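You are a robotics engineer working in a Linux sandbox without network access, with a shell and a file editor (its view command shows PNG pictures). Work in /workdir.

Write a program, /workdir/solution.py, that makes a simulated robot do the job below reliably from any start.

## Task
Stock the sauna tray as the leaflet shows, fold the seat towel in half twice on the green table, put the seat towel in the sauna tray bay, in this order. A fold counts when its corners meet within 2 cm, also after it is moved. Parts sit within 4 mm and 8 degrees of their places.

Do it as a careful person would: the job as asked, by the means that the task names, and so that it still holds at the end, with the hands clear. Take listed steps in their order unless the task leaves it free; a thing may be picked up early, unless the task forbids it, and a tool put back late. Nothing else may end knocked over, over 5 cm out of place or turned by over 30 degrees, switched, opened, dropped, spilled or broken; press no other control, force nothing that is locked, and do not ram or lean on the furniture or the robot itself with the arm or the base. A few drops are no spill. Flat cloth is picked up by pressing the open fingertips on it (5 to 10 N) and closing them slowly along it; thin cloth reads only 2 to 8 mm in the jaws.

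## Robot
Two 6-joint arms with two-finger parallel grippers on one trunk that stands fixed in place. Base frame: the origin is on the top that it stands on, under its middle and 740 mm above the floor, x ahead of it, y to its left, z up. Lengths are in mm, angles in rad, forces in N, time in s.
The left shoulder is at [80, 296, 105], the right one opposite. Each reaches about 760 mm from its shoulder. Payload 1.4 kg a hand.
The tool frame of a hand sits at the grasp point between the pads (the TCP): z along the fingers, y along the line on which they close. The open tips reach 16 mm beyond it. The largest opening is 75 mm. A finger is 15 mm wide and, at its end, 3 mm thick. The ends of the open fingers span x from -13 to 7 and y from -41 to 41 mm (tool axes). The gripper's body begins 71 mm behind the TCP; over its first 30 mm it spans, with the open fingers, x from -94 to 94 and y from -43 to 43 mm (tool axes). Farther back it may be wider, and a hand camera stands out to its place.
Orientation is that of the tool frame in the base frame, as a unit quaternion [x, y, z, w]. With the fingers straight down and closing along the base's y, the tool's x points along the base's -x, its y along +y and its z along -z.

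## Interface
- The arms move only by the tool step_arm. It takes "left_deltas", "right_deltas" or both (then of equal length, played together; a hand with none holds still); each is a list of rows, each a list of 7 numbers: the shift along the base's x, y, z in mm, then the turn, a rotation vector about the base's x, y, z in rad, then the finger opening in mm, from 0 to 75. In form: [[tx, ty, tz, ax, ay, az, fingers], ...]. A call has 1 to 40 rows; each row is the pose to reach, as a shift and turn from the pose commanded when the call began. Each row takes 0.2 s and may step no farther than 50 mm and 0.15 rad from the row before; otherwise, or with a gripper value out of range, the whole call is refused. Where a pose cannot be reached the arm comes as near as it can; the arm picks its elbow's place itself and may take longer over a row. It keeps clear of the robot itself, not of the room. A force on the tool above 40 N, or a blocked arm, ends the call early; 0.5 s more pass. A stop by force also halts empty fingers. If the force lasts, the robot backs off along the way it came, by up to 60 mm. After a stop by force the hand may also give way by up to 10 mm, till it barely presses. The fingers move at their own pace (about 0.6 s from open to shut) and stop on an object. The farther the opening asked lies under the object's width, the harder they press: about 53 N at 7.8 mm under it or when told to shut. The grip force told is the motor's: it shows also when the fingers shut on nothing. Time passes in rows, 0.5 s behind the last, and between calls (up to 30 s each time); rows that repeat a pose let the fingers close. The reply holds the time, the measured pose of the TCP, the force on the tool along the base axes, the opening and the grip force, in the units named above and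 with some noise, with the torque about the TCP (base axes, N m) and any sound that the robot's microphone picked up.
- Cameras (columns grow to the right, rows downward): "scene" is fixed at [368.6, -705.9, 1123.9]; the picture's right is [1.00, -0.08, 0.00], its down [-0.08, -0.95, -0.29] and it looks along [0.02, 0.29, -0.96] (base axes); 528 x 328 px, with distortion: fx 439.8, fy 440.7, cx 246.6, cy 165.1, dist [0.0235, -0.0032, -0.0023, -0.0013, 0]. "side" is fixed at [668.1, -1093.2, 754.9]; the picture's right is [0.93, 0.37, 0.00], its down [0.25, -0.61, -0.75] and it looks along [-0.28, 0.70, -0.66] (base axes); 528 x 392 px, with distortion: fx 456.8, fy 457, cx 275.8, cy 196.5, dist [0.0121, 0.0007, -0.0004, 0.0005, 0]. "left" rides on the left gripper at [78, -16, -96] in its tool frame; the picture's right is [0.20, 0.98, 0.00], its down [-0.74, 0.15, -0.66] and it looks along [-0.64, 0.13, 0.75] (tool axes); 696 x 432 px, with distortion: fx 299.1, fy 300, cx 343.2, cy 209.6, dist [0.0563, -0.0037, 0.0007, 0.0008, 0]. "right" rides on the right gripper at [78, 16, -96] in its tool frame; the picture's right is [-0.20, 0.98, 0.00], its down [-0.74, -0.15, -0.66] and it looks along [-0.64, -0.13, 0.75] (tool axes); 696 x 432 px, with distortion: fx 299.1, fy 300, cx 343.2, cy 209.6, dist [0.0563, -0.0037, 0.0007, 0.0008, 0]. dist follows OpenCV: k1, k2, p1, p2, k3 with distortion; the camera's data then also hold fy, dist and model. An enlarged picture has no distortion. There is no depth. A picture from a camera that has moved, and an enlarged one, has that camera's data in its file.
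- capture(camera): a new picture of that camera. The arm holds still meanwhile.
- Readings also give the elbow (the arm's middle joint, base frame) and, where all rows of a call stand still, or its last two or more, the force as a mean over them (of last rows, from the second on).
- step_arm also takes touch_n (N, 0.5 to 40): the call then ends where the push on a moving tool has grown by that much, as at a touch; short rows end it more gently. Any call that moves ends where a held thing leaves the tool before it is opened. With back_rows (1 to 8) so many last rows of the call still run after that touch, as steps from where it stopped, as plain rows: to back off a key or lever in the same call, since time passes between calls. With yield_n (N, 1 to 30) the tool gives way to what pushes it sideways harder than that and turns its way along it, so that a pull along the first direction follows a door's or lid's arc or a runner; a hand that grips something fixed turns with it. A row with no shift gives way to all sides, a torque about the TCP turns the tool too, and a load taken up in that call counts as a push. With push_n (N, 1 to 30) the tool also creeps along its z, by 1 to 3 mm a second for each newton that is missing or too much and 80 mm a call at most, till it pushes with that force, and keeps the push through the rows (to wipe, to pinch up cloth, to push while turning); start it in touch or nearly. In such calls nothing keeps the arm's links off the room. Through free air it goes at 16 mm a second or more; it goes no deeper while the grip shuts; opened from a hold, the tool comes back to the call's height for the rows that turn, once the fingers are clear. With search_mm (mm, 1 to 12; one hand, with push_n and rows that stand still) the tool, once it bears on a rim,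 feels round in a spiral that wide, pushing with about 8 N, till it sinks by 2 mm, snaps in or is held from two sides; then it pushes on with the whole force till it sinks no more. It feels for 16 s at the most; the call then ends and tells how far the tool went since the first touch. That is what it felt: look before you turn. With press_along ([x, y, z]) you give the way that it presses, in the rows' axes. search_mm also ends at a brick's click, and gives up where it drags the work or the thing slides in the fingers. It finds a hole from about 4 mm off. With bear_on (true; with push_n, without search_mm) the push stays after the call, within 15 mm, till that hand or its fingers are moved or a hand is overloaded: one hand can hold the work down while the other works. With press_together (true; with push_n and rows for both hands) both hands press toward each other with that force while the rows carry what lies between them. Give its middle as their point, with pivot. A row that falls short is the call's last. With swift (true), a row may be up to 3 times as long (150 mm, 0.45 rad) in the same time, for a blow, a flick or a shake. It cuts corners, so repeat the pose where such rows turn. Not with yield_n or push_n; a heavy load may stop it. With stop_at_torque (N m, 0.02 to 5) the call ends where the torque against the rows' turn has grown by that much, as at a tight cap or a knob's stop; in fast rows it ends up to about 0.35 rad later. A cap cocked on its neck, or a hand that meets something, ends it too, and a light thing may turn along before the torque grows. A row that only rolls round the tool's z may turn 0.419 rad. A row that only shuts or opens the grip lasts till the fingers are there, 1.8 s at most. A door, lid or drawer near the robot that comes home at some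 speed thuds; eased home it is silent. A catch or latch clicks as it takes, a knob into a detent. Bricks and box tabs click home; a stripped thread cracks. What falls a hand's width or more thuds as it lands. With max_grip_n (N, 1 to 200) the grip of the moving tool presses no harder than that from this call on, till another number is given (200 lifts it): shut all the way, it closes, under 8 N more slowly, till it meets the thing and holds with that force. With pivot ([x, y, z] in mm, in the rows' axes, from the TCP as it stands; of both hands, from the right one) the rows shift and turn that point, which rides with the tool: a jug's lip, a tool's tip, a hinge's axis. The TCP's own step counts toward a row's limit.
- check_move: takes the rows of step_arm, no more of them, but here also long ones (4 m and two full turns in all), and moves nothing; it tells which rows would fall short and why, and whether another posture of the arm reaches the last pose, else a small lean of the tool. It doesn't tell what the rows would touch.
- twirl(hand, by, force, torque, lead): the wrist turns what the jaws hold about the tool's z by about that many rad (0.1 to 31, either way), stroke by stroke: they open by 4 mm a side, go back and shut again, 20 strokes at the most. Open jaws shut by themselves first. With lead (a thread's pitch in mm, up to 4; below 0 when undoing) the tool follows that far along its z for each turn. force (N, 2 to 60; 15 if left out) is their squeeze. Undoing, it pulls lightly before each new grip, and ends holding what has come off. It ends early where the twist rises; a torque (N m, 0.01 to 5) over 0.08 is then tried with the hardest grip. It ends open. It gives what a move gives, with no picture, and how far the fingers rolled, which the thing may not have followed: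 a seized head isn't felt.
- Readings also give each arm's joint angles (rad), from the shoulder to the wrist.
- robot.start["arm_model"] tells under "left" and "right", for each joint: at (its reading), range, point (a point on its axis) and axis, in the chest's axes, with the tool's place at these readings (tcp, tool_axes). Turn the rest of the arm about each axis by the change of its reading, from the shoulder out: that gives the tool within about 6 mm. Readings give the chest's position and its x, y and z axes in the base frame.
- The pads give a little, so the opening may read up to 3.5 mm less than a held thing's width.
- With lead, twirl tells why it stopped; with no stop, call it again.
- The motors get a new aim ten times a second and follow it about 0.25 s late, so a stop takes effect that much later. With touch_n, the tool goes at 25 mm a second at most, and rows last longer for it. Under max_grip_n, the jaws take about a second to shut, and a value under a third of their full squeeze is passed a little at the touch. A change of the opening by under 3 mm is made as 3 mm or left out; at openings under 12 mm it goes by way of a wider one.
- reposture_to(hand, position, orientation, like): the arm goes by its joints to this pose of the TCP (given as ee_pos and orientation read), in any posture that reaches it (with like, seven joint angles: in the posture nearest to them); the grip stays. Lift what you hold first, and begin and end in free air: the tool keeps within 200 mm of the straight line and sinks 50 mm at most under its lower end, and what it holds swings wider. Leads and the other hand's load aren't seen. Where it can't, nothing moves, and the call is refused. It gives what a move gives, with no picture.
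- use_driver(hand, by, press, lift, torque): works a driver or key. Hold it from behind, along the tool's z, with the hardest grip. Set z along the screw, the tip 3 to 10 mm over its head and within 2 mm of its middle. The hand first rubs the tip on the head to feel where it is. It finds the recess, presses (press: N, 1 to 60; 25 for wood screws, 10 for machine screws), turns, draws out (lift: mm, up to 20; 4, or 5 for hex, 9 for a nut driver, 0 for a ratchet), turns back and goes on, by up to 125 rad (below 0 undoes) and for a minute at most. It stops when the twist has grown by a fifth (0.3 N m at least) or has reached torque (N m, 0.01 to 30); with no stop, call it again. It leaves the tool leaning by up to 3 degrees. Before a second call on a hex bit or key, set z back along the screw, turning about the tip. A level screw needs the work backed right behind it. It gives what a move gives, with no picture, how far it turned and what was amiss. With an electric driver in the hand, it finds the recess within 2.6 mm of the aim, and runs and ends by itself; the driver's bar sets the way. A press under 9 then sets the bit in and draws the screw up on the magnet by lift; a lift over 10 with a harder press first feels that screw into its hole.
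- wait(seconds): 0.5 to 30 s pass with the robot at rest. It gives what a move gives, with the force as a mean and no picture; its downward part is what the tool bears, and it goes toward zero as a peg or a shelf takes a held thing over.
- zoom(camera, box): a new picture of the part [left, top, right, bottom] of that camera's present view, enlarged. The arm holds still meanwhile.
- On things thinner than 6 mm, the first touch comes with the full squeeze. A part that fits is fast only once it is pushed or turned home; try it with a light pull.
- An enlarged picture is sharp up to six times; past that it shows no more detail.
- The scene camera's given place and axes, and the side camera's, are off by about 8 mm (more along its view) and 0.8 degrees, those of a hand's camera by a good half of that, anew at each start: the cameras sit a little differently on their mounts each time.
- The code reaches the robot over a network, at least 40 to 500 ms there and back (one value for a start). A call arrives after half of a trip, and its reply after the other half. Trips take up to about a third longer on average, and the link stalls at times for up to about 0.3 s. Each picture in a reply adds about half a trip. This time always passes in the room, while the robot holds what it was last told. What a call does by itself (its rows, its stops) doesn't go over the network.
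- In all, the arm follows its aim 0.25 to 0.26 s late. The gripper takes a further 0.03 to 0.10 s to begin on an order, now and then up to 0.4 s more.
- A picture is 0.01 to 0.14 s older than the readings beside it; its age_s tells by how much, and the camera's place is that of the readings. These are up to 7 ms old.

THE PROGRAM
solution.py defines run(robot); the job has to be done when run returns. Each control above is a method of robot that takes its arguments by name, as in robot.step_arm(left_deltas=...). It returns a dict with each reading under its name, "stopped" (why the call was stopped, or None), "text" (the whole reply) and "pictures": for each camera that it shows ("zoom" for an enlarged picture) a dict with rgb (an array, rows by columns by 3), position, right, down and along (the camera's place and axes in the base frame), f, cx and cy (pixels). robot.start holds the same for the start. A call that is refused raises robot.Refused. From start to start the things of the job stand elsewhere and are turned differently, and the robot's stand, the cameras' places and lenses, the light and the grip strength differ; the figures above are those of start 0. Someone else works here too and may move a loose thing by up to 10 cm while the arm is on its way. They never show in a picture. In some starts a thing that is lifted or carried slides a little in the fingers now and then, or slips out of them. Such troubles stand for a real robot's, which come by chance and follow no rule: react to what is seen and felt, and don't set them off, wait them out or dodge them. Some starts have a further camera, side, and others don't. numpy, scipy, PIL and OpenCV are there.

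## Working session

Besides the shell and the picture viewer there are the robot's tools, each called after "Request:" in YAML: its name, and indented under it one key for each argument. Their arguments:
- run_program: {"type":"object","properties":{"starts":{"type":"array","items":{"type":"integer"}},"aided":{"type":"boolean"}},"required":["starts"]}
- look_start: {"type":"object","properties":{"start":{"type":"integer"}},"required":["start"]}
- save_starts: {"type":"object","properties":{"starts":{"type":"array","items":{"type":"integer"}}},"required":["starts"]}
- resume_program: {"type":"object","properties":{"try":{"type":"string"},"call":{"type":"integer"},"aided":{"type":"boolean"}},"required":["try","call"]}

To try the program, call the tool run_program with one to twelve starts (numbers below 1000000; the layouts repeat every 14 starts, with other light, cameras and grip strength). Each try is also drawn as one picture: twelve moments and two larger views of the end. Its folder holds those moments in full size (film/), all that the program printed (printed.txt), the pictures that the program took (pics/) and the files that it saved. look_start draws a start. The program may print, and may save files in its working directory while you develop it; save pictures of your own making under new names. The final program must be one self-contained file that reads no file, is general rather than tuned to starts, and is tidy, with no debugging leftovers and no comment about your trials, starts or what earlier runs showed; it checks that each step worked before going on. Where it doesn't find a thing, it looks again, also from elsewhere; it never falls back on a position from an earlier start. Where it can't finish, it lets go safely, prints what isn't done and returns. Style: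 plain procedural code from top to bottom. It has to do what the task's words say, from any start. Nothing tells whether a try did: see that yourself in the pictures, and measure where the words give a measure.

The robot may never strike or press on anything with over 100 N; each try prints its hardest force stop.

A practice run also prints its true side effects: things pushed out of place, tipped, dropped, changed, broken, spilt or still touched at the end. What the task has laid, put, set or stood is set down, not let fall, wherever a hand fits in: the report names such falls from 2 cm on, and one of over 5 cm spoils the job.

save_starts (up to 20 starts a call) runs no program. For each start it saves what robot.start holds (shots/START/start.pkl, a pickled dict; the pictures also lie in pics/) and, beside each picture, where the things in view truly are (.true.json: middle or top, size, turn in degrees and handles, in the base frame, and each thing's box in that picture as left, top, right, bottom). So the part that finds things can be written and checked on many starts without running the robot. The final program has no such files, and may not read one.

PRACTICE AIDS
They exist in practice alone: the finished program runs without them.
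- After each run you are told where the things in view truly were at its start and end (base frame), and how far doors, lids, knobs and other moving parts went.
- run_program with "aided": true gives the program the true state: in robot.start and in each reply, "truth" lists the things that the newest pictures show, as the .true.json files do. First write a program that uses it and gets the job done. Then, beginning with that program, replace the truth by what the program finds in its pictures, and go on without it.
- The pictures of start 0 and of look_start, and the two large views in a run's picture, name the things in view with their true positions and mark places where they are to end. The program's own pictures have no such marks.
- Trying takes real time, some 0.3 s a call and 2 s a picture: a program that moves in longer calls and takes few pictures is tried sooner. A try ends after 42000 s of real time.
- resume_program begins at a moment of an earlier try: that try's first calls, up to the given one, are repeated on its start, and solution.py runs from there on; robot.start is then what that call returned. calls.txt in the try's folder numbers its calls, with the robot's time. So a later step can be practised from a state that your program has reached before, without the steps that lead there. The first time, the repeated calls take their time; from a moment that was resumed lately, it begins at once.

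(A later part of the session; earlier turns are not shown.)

```bash
cd /workdir && cat dev/src/80_stocking.py
```

```text
# ---------------------------------------------------------------- stocking the tray

GRIP_FORCE = 55
POCKET_DEPTH = TRAY_SIZE[2] - TRAY_FLOOR


def share_in_sight(view, thing, pose):
    return in_sight(view, project(view, apply(pose, thing.skin[:, :3]))).mean()


def sight(job, view, name):
    """A loose part's pose in a view, or None if it is not where it was. In deep shade its outline has to do."""
    part, pose = PARTS[name], job.poses[name]
    view = hide_parts(job, view, pose)
    doubt = resting_doubt(part, pose, 4, 0.1) + doubt_about(pose, view.pose, 1, 0.003)
    outlined, _, share = fit_edges(view, part, pose, pose, doubt, 7)
    by_outline = SimpleNamespace(pose=outlined, share=share, colour=colour_scores(view, part, outlined[None])[0])
    found = max(by_outline, locate(view, part, pose, doubt), key=merit)
    return found.pose if found.share > 0.62 or (merit(found) > 0.7 and found.colour > 0.15) else None


def park(job, hand):
    if abs(joints_now(job, hand) - PARKED[hand]).max() > 0.05:
        travel(job, hand, PARKED[hand])


def face(job, hand, point, near, far):
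    """Take a hand's camera to a nearby view of the point, as much from above as can be."""
    outward = (point - arm_foot(hand)) * [1, 1, 0]
    postures = viewpoints(job, hand, point + unit(outward) * max(220 - norm(outward), 0), near, far)
    slant = true_links(job, hand, postures)[3][:, 2, 2]
    effort = abs(postures - joints_now(job, hand)).sum(1) + abs(postures[:, 4:] - [np.pi / 2, 0]).sum(1) + 3 * slant
    effort += job.rng.uniform(0, 0.6, len(effort))
    travel(job, hand, postures[effort.argmin()])


def forget(job, name):
    job.hints.append(middle_of(PARTS[name], job.poses.pop(name)))


def check_parts(job, camera):
    """Forget the places of loose parts that should be in the camera's view and are not."""
    view = look(job, camera)
    for name, pose in list(job.poses.items()):
        close = norm(pose[:3, 3] - view.pose[:3, 3]) < 1.8 * view.pose[2, 3]
        if name not in job.stocked and close and share_in_sight(hide_parts(job, view, pose), PARTS[name], pose) > 0.7:
            found = sight(job, view if camera in SIDE else look(job, camera, around(PARTS[name], pose, 30)), name)
            if found is None:
                forget(job, name)
            elif camera in SIDE:
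                job.poses[name] = found


def check_tray(job):
    """Look whether the tray, with what stands in it, has been moved."""
    park(job, "right")
    tray = find_tray(job)
    if norm(around(TRAY, tray, 0) - around(TRAY, job.tray, 0), axis=1).max() > 12:
        job.tray, change = level(tray), level(tray) @ inv(job.tray)
        job.poses.update({name: change @ job.poses[name] for name in job.stocked})


def search(job, name):
    """Check tray and parts with the scene camera, and look for what is missing, also from the hand."""
    check_tray(job)
    check_parts(job, "scene")
    if len(job.poses) < len(PARTS):
        find_parts(job, "scene")
    tour = ((0, 280), (-0.4, 500), (-0.7, 300), (0.7, 300), (0.2, 480), (1.6, 300), (-0.9, 450), (0.9, 480))
    points = 2 * job.hints[-4:] + [arm_foot("right") * [1, 1, 0] + reach * turn(2, bearing)[:3, 0] for bearing, reach in tour]
    job.hints = []
    for point in points:
        if len(job.poses) < len(PARTS):
            face(job, "right", point, 260, 360)
            find_parts(job, "right")
    if name not in job.poses:
        check_pocket(job, name)
    if name not in job.poses:
        raise Trouble(f"the {name} is not to be seen")


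def look_over(job, name):
    """Check the loose parts from above the named one, and look anew for those that are not in their places."""
    if len(job.poses) < len(PARTS):
        search(job, name)
    for _ in range(3):
        face(job, "right", middle_of(PARTS[name], job.poses[name]), 230, 300)
        known = len(job.poses)
        check_parts(job, "right")
        if len(job.poses) < known:
            find_parts(job, "right")
        if len(job.poses) >= known and name in job.poses:
            return
        search(job, name)


def load_pose(job):
    return tool_now(job, "right") @ job.load.held


def tool_for(job, pose):
    """The tool's pose that gives the held part this pose."""
    return pose @ inv(job.load.held)


def slid(job):
    """How much lower the held part is thought to hang than when it was taken."""
    return max((tool_now(job, "right") @ (job.load.taken - job.load.held))[2, 3], 0)


def see_load(job):
    """Note how far the held part has slid down in the fingers, if it clearly has."""
    part, tool, pose = PARTS[job.load.name], tool_now(job, "right"), load_pose(job)
    view = hide_parts(job, look(job, "right"), pose)
    view.scale = view.lens[0, 0] / 130
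    downward = [-tool[2, :3], job.load.down] if -tool[2, :3] @ job.load.down < 0.95 else [-tool[2, :3]]
    slides, scores = [length * down * [1, 0, 1] for down in downward for length in range(0, 57, 4)], []
    for slide in slides:
        pose = tool @ shift(*slide) @ job.load.held
        pose, _, share = fit_edges(view, part, pose, pose, doubt_about(pose, tool, 1, 0.005), 3)
        score = share + colour_scores(view, part, pose[None])[0] + edge_scores(view, outline(view, part, pose), pose[None], 1)[0]
        scores.append(score - 0.2 * (norm(slide) > 5) - 0.08 * (norm(slide) > 0))
    job.load.held, job.load.down = shift(*slides[np.argmax(scores)]) @ job.load.held, downward[0]


def lower(job, hand, *goals, step=3.5):
    """Go gently through these poses till the hand meets something. Tells whether it did."""
    return play(job, paced({hand: straight(job, hand, *goals)}, step), touch_n=7) is not None


def lift(job, hand, height, step=12):
    follow(job, {hand: straight(job, hand, shift(0, 0, height) @ tool_now(job, hand))}, step)


def take(job, plan):
    """Grasp a part and lift it."""
    name, part, opening = plan.name, PARTS[plan.name], min(plan.width + PICK_PLAY, 75)
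    job.poses[name] = plan.pick @ inv(plan.grasp)
    travel(job, "right", joints_for(job, "right", backed_off(plan.pick, 55)), opening)
    pose = sight(job, look(job, "right"), name)
    if pose is None or norm(around(part, pose, 0) - around(part, job.poses[name], 0), axis=1).max() > 14:
        forget(job, name)
        raise Trouble(f"the {name} is no longer where it was")
    follow(job, {"right": straight(job, "right", backed_off(pose @ plan.grasp, 40))}, 15)
    follow(job, {"right": straight(job, "right", pose @ plan.grasp)}, 10)
    settle(job, "right", pose @ plan.grasp, 1.5, 2)
    if norm((tool_now(job, "right") - pose @ plan.grasp)[:3, 3]) > 7:
        job.barred.append(joints_for(job, "right", plan.pick))
        let_go(job, opening)
        raise Trouble(f"the hand did not get down to the {name}")
    set_fingers(job, "right", [0] * 3, max_grip_n=GRIP_FORCE)
    tool = tool_now(job, "right")
    held = shift(0, -middle_of(part, inv(tool) @ pose)[1], 0) @ inv(tool) @ pose
    job.load = SimpleNamespace(name=name, width=plan.width, held=held, taken=held, down=-tool[2, :3])
    if not holding(job):
        job.barred.append(joints_for(job, "right", plan.pick))
        let_go(job, opening)
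        raise Trouble(f"the fingers missed the {name}")
    del job.poses[name]
    lift(job, "right", 38)
    see_load(job)


def let_go(job, opening):
    """Open the fingers and draw them back till they are clear, or as far as there is room."""
    job.load = None
    set_fingers(job, "right", [min(opening, 75)] * 2)
    lengths = np.arange(0, 121, 5)
    path = joints_for(job, "right", backed_off(tool_now(job, "right"), lengths))
    room = clearance(job, "right", path, gap(job, "right"), solids_but(job))
    usable = np.cumprod((joint_room(path) > -0.02) & ((lengths <= 55) | (room > 2)))
    gain = np.minimum(room, 18) + np.minimum(lengths, 55) - 0.03 * lengths
    follow(job, {"right": path[:max(2, np.where(usable, gain, -np.inf).argmax() + 1)]}, 12)


def carry(job, goal):
    """Bring the held part over a pose, high enough to allow for its sliding down on the way, and look at it there."""
    part = PARTS[job.load.name]
    points = apply(job.load.held, np.vstack([part.skin[::7, :3], part.pieces[0][::19]]))
    height, lean = grid([58, 46, 34, 22, 14], [0, 0.15, 0.3]).T
    tool = tool_for(job, goal)
    outward = shift(*tool[:3, 3]) @ turn(2, heading(tool[:3, 3] - arm_foot("right")))
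    postures = joints_for(job, "right", shift(0, 0, height) @ outward @ turn(1, -lean) @ inv(outward) @ tool)
    room = clearance(job, "right", postures, job.load.width, solids_but(job), np.c_[points, np.full(len(points), 2)])
    best = (np.minimum(room, 16) + 0.2 * height - 10 * lean).argmax()
    points = np.vstack([points, points - tool[2, :3] * np.clip(room[best] - 12, 0, 25)])
    travel(job, "right", postures[best], load=np.c_[points, np.full(len(points), 2)])
    see_load(job)


def set_down(job, rest):
    """Put the held part on the table."""
    carry(job, rest)
    lower(job, "right", *tool_for(job, shift(0, 0, [20, -15 - slid(job)]) @ rest), step=4)
    job.poses[job.load.name] = flattened(job, job.load.name, load_pose(job))
    let_go(job, job.load.width + PICK_PLAY)


def see_tray(job):
    """The tray's pose as the hand's camera sees it past the held part."""
    view = hide_parts(job, look(job, "right"))
    for piece in PARTS[job.load.name].pieces:
        hide(view, apply(load_pose(job), piece))
    doubt = doubt_about(job.tray, view.pose, 1.5, 0.005) + resting_doubt(TRAY, job.tray, 1.5, 0.008)
    tray, _, share = fit_edges(view, TRAY, job.tray, job.tray, doubt, 7)
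    if share < 0.3 and in_sight(view, project(view, apply(tray, TRAY.edges[:, :3]))).sum() > 80:
        raise Trouble("the tray is no longer where it was")
    return tray


def tipped(part, side, stages):
    """Poses of a part over its seat as it leans towards a corner.

    A stage gives the share of the lean, how far the corner is inside the walls, and how far under the rim.
    """
    lean = np.cross([0, 0, 1], side * (0.2 if part.round else np.minimum(4.5 / part.size, 0.17)))
    corner = side * part.size / 2
    poses = [to_pose([*corner - inset * side + [0, 0, POCKET_DEPTH - sunk], *share * lean]) for share, inset, sunk in stages]
    return poses @ shift(*-corner)


def roomiest_sides(job, seated):
    """The corners towards which the held part can lean over its pocket, those with the most room first."""
    part = PARTS[job.load.name]
    sides = rings([(1, 0)], 8) if part.round else grid([-1, 1], [-1, 1], [0])
    tools = tool_for(job, seated @ [tipped(part, side, [(1, 4, -6), (1, -4, 4)]) for side in sides])
    top = apply(job.load.held, part.pieces[0][part.pieces[0][:, 2] > 40])
    room = clearance(job, "right", joints_for(job, "right", tools), job.load.width, solids_but(job), np.c_[top, 0 * top[:, 0]]).min(1)
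    return sides[np.argsort(-room)][:(room > min(room.max() - 1, 6)).sum()]


def tip_in(job, seat, side):
    """Dip the held part into its pocket by a corner, draw it against the walls, right it and lower it.

    Gives how deep it went in, or 0 if it strayed from the pocket.
    """
    part, seated, doubtful = PARTS[job.load.name], job.tray @ seat, slid(job)
    high, low, dipped = tipped(part, side, [(1, 4.5, -11), (1, 4.5, -5), (1, 4.5, 13 + doubtful)])
    if not lower(job, "right", tool_for(job, seated @ high), step=5):
        seated = see_tray(job) @ seat
        lower(job, "right", *tool_for(job, seated @ [low, dipped]), step=3)
    beyond = POCKET_DEPTH - apply(inv(seated) @ load_pose(job), side[None] * part.size / 2)[0, 2] - 3.5
    felt = beyond if beyond < 4 else min(beyond, doubtful)
    job.load.held = inv(tool_now(job, "right")) @ shift(0, 0, felt) @ load_pose(job)
    stages = [(1, 1, 3), (1, -3, 3), (1, -6, 3.5), *np.linspace((0.8, -6, 4), (0, -6, 6), 6), (0, -4, 7), (0, -2, 7), (0, -1, 7)]
    poses = tool_for(job, shift(0, 0, felt - beyond) @ seated @ tipped(part, side, stages))
    play(job, {"right": reachable(job, "right", poses)}, touch_n=22)
    for drop, step in ((7, 2), (32, 3.5), (14, 3.5)):
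        lower(job, "right", shift(0, 0, -drop) @ tool_now(job, "right"), step=step)
        *aside, height = (inv(seated) @ load_pose(job))[:3, 3]
        if norm(aside) > 9 or not 4 < height < POCKET_DEPTH - 5:
            break
    return (POCKET_DEPTH - height) * (norm(aside) < 9)


def seat_merits(job, view, name):
    """How well the view shows the part standing in its pocket, and standing on the rim."""
    part, pose, merits = PARTS[name], pocket_pose(job, name), []
    view = hide_parts(job, view, pose)
    view.floor, view.scale = TRAY_SIZE[2] + 2, view.lens[0, 0] / norm((pose - view.pose)[:3, 3])
    for height in (0, POCKET_DEPTH):
        raised = shift(0, 0, height) @ pose
        raised, _, share = fit_edges(view, part, raised, raised, doubt_about(raised, raised, (2.5, 2.5, 1.5), 0.02), 6)
        merits.append(share + colour_scores(view, part, raised[None])[0] + edge_scores(view, outline(view, part, raised), raised[None], 1)[0])
    return merits


def check_pocket(job, name):
    """Look at a part's pocket, from up to three places, and note whether the part stands in it."""
    pose, merits = pocket_pose(job, name), []
    job.poses[name] = pose
    for reach in (200, 260, 320):
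        face(job, "right", middle_of(PARTS[name], pose), reach, reach + 60)
        merits.append(seat_merits(job, look(job, "right", around(PARTS[name], pose, 45)), name))
        seated, raised = np.mean(merits, 0)
        if seated > max(1.0, raised + 0.15) or seated < 0.4:
            break
    job.stocked = [other for other in job.stocked if other != name]
    if seated > max(0.8, raised):
        job.stocked.append(name)
    else:
        del job.poses[name]


def insert(job, rest):
    """Stand the held part in its pocket."""
    name, seat = job.load.name, inv(job.tray) @ rest
    carry(job, shift(0, 0, POCKET_DEPTH) @ rest)
    for attempt in range(4):
        sides = roomiest_sides(job, job.tray @ seat)
        if tip_in(job, seat, sides[attempt % len(sides)]) > POCKET_DEPTH - 8:
            job.poses[name] = pocket_pose(job, name)
            let_go(job, job.load.width + RELEASE_PLAY)
            return check_pocket(job, name)
        lift(job, "right", max(TRAY_SIZE[2] - load_pose(job)[2, 3], 0) + 14, 8)
    raise Trouble(f"the {name} does not go into its pocket")


def note_slip(job):
    """A bottle that slips may stay caught by its cap; anything else has fallen where the hand is."""
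    part = PARTS[job.load.name]
    if part.round and 15 < gap(job, "right") < job.load.width:
        job.load.held = job.load.held @ shift(0, 0, inv(job.load.held)[2, 3] - part.size[2] - 3)
        job.load.width, job.load.taken = gap(job, "right") + 1, job.load.held @ shift(0, 0, 8)
    else:
        job.hints.append(middle_of(part, load_pose(job)) * [1, 1, 0])
        job.load = None
        set_fingers(job, "right", [gap(job, "right") + 8])


def recover(job, name):
    """After trouble, get the hand clear, put down what it holds, and look at everything again."""
    over_pocket = job.load and norm((load_pose(job) - pocket_pose(job, job.load.name))[:2, 3]) < 60
    if job.load and not holding(job):
        note_slip(job)
    for height in (40, 20):
        raised = joints_for(job, "right", shift(0, 0, height) @ tool_now(job, "right"))
        if tool_now(job, "right")[2, 3] < 140 and joint_room(raised) > 0:
            play(job, paced({"right": np.array([joints_now(job, "right"), raised])}, 10))
    if job.load:
        plan = plan_move(job, job.load.name, [part_solid(job.load.name, pocket_pose(job, job.load.name))], job.load.held)
        if not np.isfinite(plan.score):
            raise Trouble(f"there is no place to put down the {job.load.name}")
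        set_down(job, plan.rest)
    elif over_pocket:
        check_pocket(job, name)
    search(job, name)


def stock(job, name):
    """Get a part into its pocket, by way of other moves if need be."""
    troubles, troubled = [], False
    for _ in range(18):
        try:
            if troubled:
                recover(job, name)
            if name not in job.stocked:
                look_over(job, name)
            if name not in job.stocked:
                plan, troubled = plan_step(job, name), False
                take(job, plan)
                (insert if plan.pocket else set_down)(job, plan.rest)
        except Trouble as trouble:
            troubles.append(str(trouble))
            if troubles.count(str(trouble)) > 3:
                raise
            print(f"Trying again: {trouble}.")
            troubled = True
        if name in job.stocked:
            return
    raise Trouble(f"the {name} could not be stocked")
```

```bash
cd /workdir && cat dev/src/90_cloth.py dev/src/92_spreading.py
```

```text
# ---------------------------------------------------------------- seeing the towel

TOWEL_SIDES, TOWEL_THICKNESS = np.array([335.0, 390.0]), 5.0


def towel_outline(job, hand, layers=1):
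    """The towel's outline, anticlockwise, in the hand camera's view: rows 2 mm apart of x, y, z and if it is a true edge."""
    view = look(job, hand)
    note_room(job, view)
    view.scale = view.lens[0, 0] / view.pose[2, 3]
    mask, blind = towel_mask(job, view)
    pixels = max(cv2.findContours(mask, cv2.RETR_EXTERNAL, cv2.CHAIN_APPROX_NONE)[0], key=len)[:, 0]
    true_edge = 1 - cv2.dilate(blind, np.ones((9, 9)), borderValue=1)[pixels[:, 1], pixels[:, 0]]
    rows = np.c_[unproject(view, cv2.blur(np.float32(pixels), (1, 5)), 0), true_edge]
    rows = rows[::1 if cv2.contourArea(np.float32(rows[:, :2]), True) > 0 else -1]
    to_camera = view.pose[:3, 3] - rows[:, :3]
    hindmost = np.cross(np.roll(rows, -4, 0)[:, :3] - np.roll(rows, 4, 0)[:, :3], to_camera)[:, 2:] > 0
    rows[:, :2] += to_camera[:, :2] / to_camera[:, 2:] * np.where(hindmost, layers + 0.3, 0.3) * TOWEL_THICKNESS
    along = np.r_[0, np.cumsum(np.minimum(norm(np.diff(rows[:, :2], axis=0), axis=1), 20))]
    rows[:, 2] = layers * TOWEL_THICKNESS
    return np.stack([np.interp(np.arange(0, along[-1], 2), along, column) for column in rows.T], 1)


def corner_at(edge, index):
    """The corner near a point of the outline: its place, its two edges' directions, and how far each runs straight."""
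    lines, runs = [], []
    for way in (-1, 1):
        rows = edge[(index + way * np.arange(6, 110)) % len(edge)]
        dx, dy, x, y = cv2.fitLine(np.float32(rows[:20, :2]), cv2.DIST_HUBER, 0, 0.01, 0.01)[:, 0]
        start, direction = np.array([x, y, rows[0, 2]]), np.array([dx, dy, 0]) * np.sign((rows[19] - rows[0])[:2] @ [dx, dy])
        off = norm(np.cross(rows[:, :3] - start, direction), axis=1)
        lines.append((start, direction))
        runs.append(12 + 2 * np.cumprod((off < 3 + 0.2 * np.arange(len(rows))) & (rows[:, 3] > 0.5)).sum())
    (a, along_a), (b, along_b) = lines
    point = a + along_a * np.linalg.lstsq(np.c_[along_a, -along_b], b - a, rcond=None)[0][0]
    inward = unit(np.cross([0, 0, 1], edge[(index + 14) % len(edge), :3] - edge[index - 14, :3]))
    square = abs(along_a @ along_b) < 0.35 and norm(point - edge[index, :3]) < 12 and min(runs) > 35
    return SimpleNamespace(point=point if square else edge[index, :3], square=square, runs=np.array(runs), layers=round(point[2] / TOWEL_THICKNESS),
                           edges=np.array([along_a, along_b]), inward=unit(along_a + along_b) if square else inward,
                           merit=square - 2 * abs(along_a @ along_b) + min(*runs, 80) / 80)


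def farthest(edge, direction):
    """The corner that sticks out most in a direction."""
    return corner_at(edge, np.where(edge[:, 3] > 0.5, edge[:, :3] @ direction, -np.inf).argmax())


def tips_of(edge):
    """The corners of the outline, the most like a corner of the towel's own first."""
    back, ahead = unit(edge[:, :3] - np.roll(edge, 12, 0)[:, :3]), unit(np.roll(edge, -12, 0)[:, :3] - edge[:, :3])
    bend = np.arctan2(np.cross(back, ahead)[:, 2], (back * ahead).sum(1)) * (edge[:, 3] > 0.5)
    peaks = np.flatnonzero((bend > 0.7) & (bend == np.max([np.roll(bend, k) for k in range(-15, 16)], 0)))
    return sorted((corner_at(edge, index) for index in peaks), key=lambda tip: -tip.merit)


# ---------------------------------------------------------------- handling cloth

TIP_LENGTH = 16.0
PRESS = {"push_n": 7, "press_along": [0, 0, -1]}
RADIAL = np.nan
# The least opening that the shut fingers read with so many sheets of the towel between them.
LEAST_GAP = {1: 1.0, 2: 3.0, 4: 8.3}


def within_reach(job, hand, poses, leans=np.arange(0, 1.8, 0.02)):
    """Joint readings for the poses, each tipped outward as far as it takes to reach it."""
    places = poses[..., None, :3, 3]
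    outward = shift(*np.moveaxis(places, -1, 0)) @ turn(2, heading(places - arm_foot(hand)))
    q = joints_for(job, hand, outward @ turn(1, -leans) @ inv(outward) @ poses[..., None, :, :])
    first = np.minimum(joint_room(q, 4), 0.08).argmax(-1)
    return np.take_along_axis(q, first[..., None, None], -2)[..., 0, :]


def stop_pose(hand, frame, stop):
    """The upright tool pose for a stop: a point in the frame and the hand's heading there, or RADIAL."""
    point = apply(frame, np.array([stop[:3]], float))[..., 0, :]
    return tool_at(point, heading(point - arm_foot(hand)) if np.isnan(stop[3]) else heading(frame[..., :3, 0]) + stop[3], 0)


def mirrored(hand, stops):
    """Stops that are given for the left hand, for either hand."""
    return np.array(stops, float) * [1, -SIDE[hand], 1, -SIDE[hand]]


def both_hands(stops):
    return {hand: mirrored(hand, stops) for hand in SIDE}


def overlook(job, hand, points):
    """Take a hand's camera to where it sees as many of the points as it can, from as steeply above as it can."""
    near = np.clip(0.7 * norm(np.ptp(points, axis=0)), 220, 380)
    postures = viewpoints(job, hand, points.mean(0), near, near + 240, points)
    score = outlook(true_links(job, hand, postures)[3] @ mount(job, hand), points) - 0.03 * abs(postures - joints_now(job, hand)).sum(1)
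    travel(job, hand, postures[(score + job.rng.uniform(0, 0.05, len(score))).argmax()], 14)


def roomiest(job, xs, ys, yaws, stops):
    """Of these frames on the table, one near the middle in which the hands have room at their stops: x, y, z, heading, tilt."""
    places, room = grid(xs, ys, yaws), 15
    frames = shift(places[:, 0], places[:, 1], 0) @ turn(2, places[:, 2])
    for hand in SIDE:
        for *point, yaw, tilt in stops[hand]:
            q = joints_for(job, hand, frames @ tool_at(point, yaw, tilt))
            room = np.minimum(room, own_clearance(job, hand, q, 30, solids_but(job))[0])
    return frames[(room - abs(places - places.mean(0)) @ [0.1, 0.1, 30]).argmax()]


def press_down(job, hand, pose, opening):
    """Bring the open fingers down to about this pose, till they press on what lies there."""
    follow(job, {hand: straight(job, hand, shift(0, 0, 32) @ pose, shift(0, 0, 14) @ pose)}, 10, {hand: opening})
    settle(job, hand, shift(0, 0, 14) @ pose, 1.5, 2)
    for rows in (8, 4, 4, 4):
        height = tool_now(job, hand)[2, 3]
        set_fingers(job, hand, [opening] * rows, **PRESS)
        if height - tool_now(job, hand)[2, 3] < 1.5:
            break


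def feel_table(job, hand, places):
    """Touch the table at one of the places that the hand's camera shows to be bare, and correct the arm's height by that."""
    overlook(job, hand, places)
    view = look(job, hand)
    note_room(job, view)
    bare = sample(cv2.blur(np.float32(likeness(view, "table") > 0.6) * (1 - view.hidden), (41, 41)), project(view, places)[:, None])[:, 0]
    poses = tool_at(places + [0, 0, TIP_LENGTH], heading(places - arm_foot(hand)), 0)
    above = joints_for(job, hand, shift(0, 0, 45) @ poses)
    best = (300 * bare + np.minimum(clearance(job, hand, above, 14, solids_but(job)), 40) - 0.1 * norm(places - places.mean(0), axis=1)).argmax()
    travel(job, hand, above[best])
    press_down(job, hand, poses[best], 14)
    job.arms[hand].errors[8] -= np.clip(tool_now(job, hand)[2, 3] - TIP_LENGTH, -9, 9)
    follow(job, {hand: straight(job, hand, shift(0, 0, 70) @ poses[best])})


def prepare_desk(job):
    """Look round the table in front of the robot, learn the left arm's errors, and choose where to work.

    The towel is spread on the desk, and folded on the bench; the x of both frames points away from the robot.
    """
    overlook(job, "right", places_round((300, 120), 150, 150))
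    note_room(job, look(job, "right"))
    calibrate_left(job, np.array([330, -150, 0]))
    job.wall_foot = job.wall_foot[::4]
    feel_table(job, "left", places_round((200, 70), 120, 20))
    job.towel = None
    place_frames(job)


def place_frames(job):
    job.desk = roomiest(job, np.arange(120, 181, 10), np.arange(-160, -79, 10), [0.1, 0.2, 0.3],
                        {"left": [(40, 150, 16, -2.5, 0), (290, 160, 32, -1.05, 0.3)],
                         "right": [(40, -150, 16, -1.4, 0), (290, -160, 32, 1.05, 0.3)]})
    job.bench = roomiest(job, np.arange(107, 148, 10), np.arange(-115, -44, 10), np.arange(-0.54, -0.33, 0.05),
                         {"left": [(10, 10, 27, -0.93, 0), (24, 180, 16, -2.45, 0), (315, 185, 37, -0.69, 0.55)],
                          "right": [(313, 22, 27, 0.17, 0), (24, 15, 16, 2.98, 0), (311, 10, 37, 0.16, 0.38)]})


def holds_cloth(job, hand, sheets=1):
    return LEAST_GAP[sheets] < gap(job, hand) < 35 and job.arms[hand].opening == 0


def glide(job, goals, step=22):
    """Move along straight lines through each hand's poses, if there is room."""
    paths, bodies = {}, {hand: np.vstack(body_now(job, hand))[None] for hand in SIDE}
    for hand, poses in goals.items():
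        corners = [tool_now(job, hand), *poses]
        paths[hand] = within_reach(job, hand, np.vstack([blend(a, b, 8) for a, b in zip(corners, corners[1:])]))
        room, bodies[hand] = own_clearance(job, hand, paths[hand], gap(job, hand), solids_but(job))
        room = np.minimum(room, (bodies[hand][..., 2] - bodies[hand][..., 3]).min(-1))
        if room.min() < min(room[0], 0) - 3:
            raise Trouble(f"no room for the {hand} arm to move the towel")
    if apart(bodies["left"][:, ::2], bodies["right"][:, ::2]).min() < 15:
        raise Trouble("the arms would meet")
    follow(job, paths, step)


def draw(job, goals, step=22):
    """Glide with the cloth in the fingers."""
    glide(job, goals, step)
    if not all(holds_cloth(job, hand, job.arms[hand].sheets) for hand in goals):
        raise Trouble("the towel slipped out of the fingers")


def sweep(job, ways, step=22):
    """Take the cloth through each hand's stops, which are given in the desk's frame."""
    draw(job, {hand: [stop_pose(hand, job.desk, stop) for stop in stops] for hand, stops in ways.items()}, step)


def plan_pinch(job, hand, tip, yaws, depth, further=0):
    """The roomiest way to pinch the cloth so deep inside a tip of its outline; the first headings are liked best.

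    The inner fingertip pins the cloth. The outer one runs along the table and scoops the edge up against it,
    for which the hand leans more as the fingers close. The pin may lie further along the closing line.
    """
    pressed = 2.7 * tip.layers
    openings = np.r_[np.linspace(min(depth + further + 20, 75), 13 + tip.layers, 7 + 2 * tip.layers), 2.5 * tip.layers][:, None]
    sway = np.minimum(pressed / openings, 0.16 * tip.layers)
    rank, tilt = grid(np.arange(len(yaws)), np.arange(0, 0.81, 0.1)).T
    pins = tool_at((tip.point + depth * tip.inward) * [1, 1, 0], np.take(yaws, rank.astype(int)), tilt)
    side = np.sign(pins[:, :3, 1] @ tip.inward)
    poses = shift(0, 0, pressed + 7 * np.sin(tilt)) @ pins @ shift(0, side * further, 0) @ turn(0, -side * sway)
    poses = poses @ shift(0, -side * openings / 2, -TIP_LENGTH)
    q = joints_for(job, hand, shift(0, 0, [[8], [45], [8]]) @ poses[[0, 0, -1]])
    room = np.min([clearance(job, hand, postures, opening, solids_but(job))
                   for postures, opening in zip(q, [openings[0, 0], 75, openings[-1, 0]])], 0)
    score = np.where(room > 0, np.minimum(room, 6) - 8 * tilt - 0.7 * rank, -np.inf)
    if not np.isfinite(score.max()):
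        raise Trouble(f"the {hand} hand has no room to pinch the towel")
    return SimpleNamespace(hand=hand, tip=tip, poses=poses[:, score.argmax()], openings=openings[:, 0], score=score.max())


def across(direction):
    """Headings at which the fingers close about along a direction, the truest first."""
    return heading(direction) + grid([0, -0.35, 0.35, -0.7, 0.7], [-np.pi / 2, np.pi / 2]).sum(1)


def pinch(job, plan):
    """Press the open fingertips on the cloth and close them along it.

    The plan gains the grip: the pose in which the shut fingers stand on the cloth as it lay.
    """
    hand, start = plan.hand, plan.poses[0]
    press_down(job, hand, start, plan.openings[0])
    plan.grip = shift(*(tool_now(job, hand) - start)[:2, 3], 0) @ plan.poses[-1]
    play(job, {hand: reachable(job, hand, plan.poses[:-1] @ inv(start) @ tool_now(job, hand))}, {hand: plan.openings[:-1]}, **PRESS)
    play(job, {hand: reachable(job, hand, plan.poses[[-1] * 3] @ inv(plan.poses[-2]) @ tool_now(job, hand))}, {hand: 0}, max_grip_n=200)


def let_down(job, inwards):
    """Open the fingers outward, clear of the lower layers, so that the corners fall flat; then lift the hands off."""
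    openings, poses = np.linspace(14, 44, 4), {}
    for hand, inward in inwards.items():
        tool = tool_now(job, hand)
        way = -np.sign(inward @ tool[:3, 1]) * tool[:3, 1]
        poses[hand] = shift(*np.outer(way * [1, 1, -1] + [0, 0, 0.15], (openings - 4) / 2)) @ tool
    play(job, {hand: within_reach(job, hand, path) for hand, path in poses.items()}, dict.fromkeys(inwards, openings))
    glide(job, {hand: [shift(0, 0, 20) @ path[-1] @ shift(0, 0, -50)] for hand, path in poses.items()}, 14)


def release(job, hand):
    """Lower any cloth in the fingers to the table, open them and lift them off."""
    tool = tool_now(job, hand)
    if holds_cloth(job, hand) and tool[2, 3] > 45:
        with suppress(Trouble):
            glide(job, {hand: [tool_at([*tool[:2, 3], 32 + ground(job, tool[:3, 3])], heading(tool[:3, 1]) - np.pi / 2, 0)]}, 14)
    if job.arms[hand].opening < 20:
        set_fingers(job, hand, [20, 30, 40])
    if tool_now(job, hand)[2, 3] < 80:
        follow(job, {hand: within_reach(job, hand, shift(0, 0, np.arange(0, 76, 15)) @ tool_now(job, hand))}, 15)


def towel_views(job, first, layers=1):
    """Outlines of the towel from the hands' cameras in turn; it is looked for where it was last seen or laid."""
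    for hand in (first, OTHER[first]) * 2:
        park(job, OTHER[hand])
        overlook(job, hand, job.towel_places)
        edge = towel_outline(job, hand, layers)
        job.towel_places = edge[::20, :3] + np.where(edge[::20, 3:] > 0.5, 15, 45) * unit(edge[::20, :3] - edge[:, :3].mean(0))
        park(job, hand)
        yield edge


def closer_look(job, hand, tip, yaws):
    """Take a hand to where it could pinch a tip of the towel. Gives the tip as its camera sees it from there."""
    if not holds_cloth(job, OTHER[hand]):
        park(job, OTHER[hand])
    travel(job, hand, joints_for(job, hand, shift(0, 0, 45) @ plan_pinch(job, hand, tip, yaws, 33).poses[0]), 75)
    edge = towel_outline(job, hand, tip.layers)
    edge[:, 3] *= norm(edge[:, :3] - tip.point, axis=1) < 60
    closer = farthest(edge, -tip.inward)
    return closer if edge[:, 3].any() and (closer.square or not tip.square) else tip


def take_tip(job, hand, tip, yaws, sheets=1):
    """Pinch the towel by a tip of its outline, till so many sheets are felt in the fingers. Gives the plan that worked."""
    for depth in np.array([26, 33, 40]) + 5 * tip.layers:
        tip = closer_look(job, hand, tip, yaws)
        plan = plan_pinch(job, hand, tip, yaws, depth, 21 * (sheets > 1))
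        pinch(job, plan)
        if holds_cloth(job, hand, sheets):
            job.arms[hand].sheets = sheets
            return plan
        release(job, hand)
    raise Trouble("the fingers missed the towel")


# ---------------------------------------------------------------- spreading the towel

def desk_place(job, hand):
    return (inv(job.desk) @ tool_now(job, hand))[:3, 3]


def half_span(job):
    return norm(desk_place(job, "left") - desk_place(job, "right")) / 2


def edge_frame(tips):
    """The frame on the table midway between the left and right hand's tips; x is square to the edge, ahead of the hands."""
    left, right = tips["left"].point, tips["right"].point
    return shift(*(left + right)[:2] / 2, 0) @ turn(2, heading(left - right) - np.pi / 2)


def corners_of(edge, frame, end):
    """For each hand, the outline's corner on its side, at the frame's near end (-1) or far end (1)."""
    return {hand: farthest(edge, frame[:3, :3] @ [end, -SIDE[hand], 0]) for hand in SIDE}


def span(tips):
    return norm(tips["left"].point - tips["right"].point)


def choose_tips(job, edge):
    """A tip for each hand, most likely the two ends of a short edge; or one for one hand if no two can be taken."""
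    options = {hand: [] for hand in SIDE}
    for tip in tips_of(edge)[:6]:
        for hand in SIDE:
            with suppress(Trouble):
                options[hand].append((tip, tip.merit + 0.05 * plan_pinch(job, hand, tip, across(tip.inward), 31).score + job.rng.uniform(0, 0.4)))
    choices = [({hand: tip}, merit - 5) for hand in SIDE for tip, merit in options[hand]]
    for left, left_merit in options["left"]:
        for right, right_merit in options["right"]:
            tips = {"left": left, "right": right}
            askew = np.arccos(edge_frame(tips)[:3, 0] @ job.desk[:3, 0])
            if span(tips) > 170 and askew < 1.7:
                choices.append((tips, left_merit + right_merit - 0.4 * askew - 3 * (span(tips) > TOWEL_SIDES[0] + 20)))
    if not choices:
        raise Trouble("the towel lies out of reach")
    return max(choices, key=lambda choice: choice[1])[0]


def stretch(job):
    """Lift the towel with both hands and part them till the cloth holds them back. Gives half their distance."""
    sweep(job, both_hands([(60, min(half_span(job), 125), 410, -1.05)]), 30)
    lags = []
    while half_span(job) < 250 and (len(lags) < 2 or lags[-1] < 7):
        wanted = half_span(job) + 14
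        sweep(job, both_hands([(60, wanted, 410, -1.05)]), 8)
        lags.append(wanted - half_span(job))
    sweep(job, both_hands([(60, half_span(job) - sum(lags[-2:]) - 6, 410, -1.05)]))
    return half_span(job)


def lay_out(job, hands):
    """Let the towel hang from the hands, and draw it away from the robot so that its lower part trails on the table.

    The length for which there is no room goes into a pleat, and the held edge comes to lie flat beyond that.
    """
    sweep(job, {hand: [(*desk_place(job, hand)[:2], max(desk_place(job, hand)[2], 80), RADIAL)] for hand in hands})
    job.towel_places = apply(job.desk, grid([20, 310], [-180, 180], [0]))
    half = stretch(job) if len(hands) == 2 else 0
    stops = [(x, half, z, -1.05) for x, z in [(60, 410), (60, 345), (190, 290), (275, 215), (205, 90), (225, 50), (290, 34)]]
    sweep(job, {hand: mirrored(hand, stops) for hand in hands})
    let_down(job, {hand: job.desk[:3, :3] @ [-1, SIDE[hand], 0] for hand in hands})


def free_hands(job):
    """Lay down what the hands have lifted of the towel, let go of it, and park the arms."""
    lifting = [hand for hand in SIDE if holds_cloth(job, hand) and tool_now(job, hand)[2, 3] > 45]
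    for hand in SIDE:
        job.arms[hand].sheets = 1
        if hand not in lifting:
            release(job, hand)
    if lifting:
        with suppress(Trouble):
            for hand in set(SIDE) - set(lifting):
                park(job, hand)
            lay_out(job, lifting)
    for hand in lifting:
        release(job, hand)
    for hand in SIDE:
        park(job, hand)


def whole_outline(job):
    """The towel's outline, from the first view that shows nearly all of it, or else from the best."""
    edges = []
    for edge in towel_views(job, "left"):
        edges.append(edge)
        if edge[:, 3].mean() > 0.8:
            break
    return max(edges, key=lambda edge: edge[:, 3].mean())


def spread(job):
    """Lay the towel out till a short edge lies straight, with both its corners flat, towards the robot. Gives the corners."""
    edge = whole_outline(job)
    for _ in range(7):
        tips = choose_tips(job, edge)
        for hand, tip in tips.items():
            take_tip(job, hand, tip, across(tip.inward))
        lay_out(job, tips)
        edge = whole_outline(job)
        corners = corners_of(edge, job.desk, -1)
        if (all(corner.square and corner.runs.min() > 50 for corner in corners.values())
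                and abs(span(corners) - TOWEL_SIDES[0]) < 18 and edge_frame(corners)[:3, 0] @ job.desk[:3, 0] > 0.9):
            return corners
    raise Trouble("the towel would not lie flat")
```

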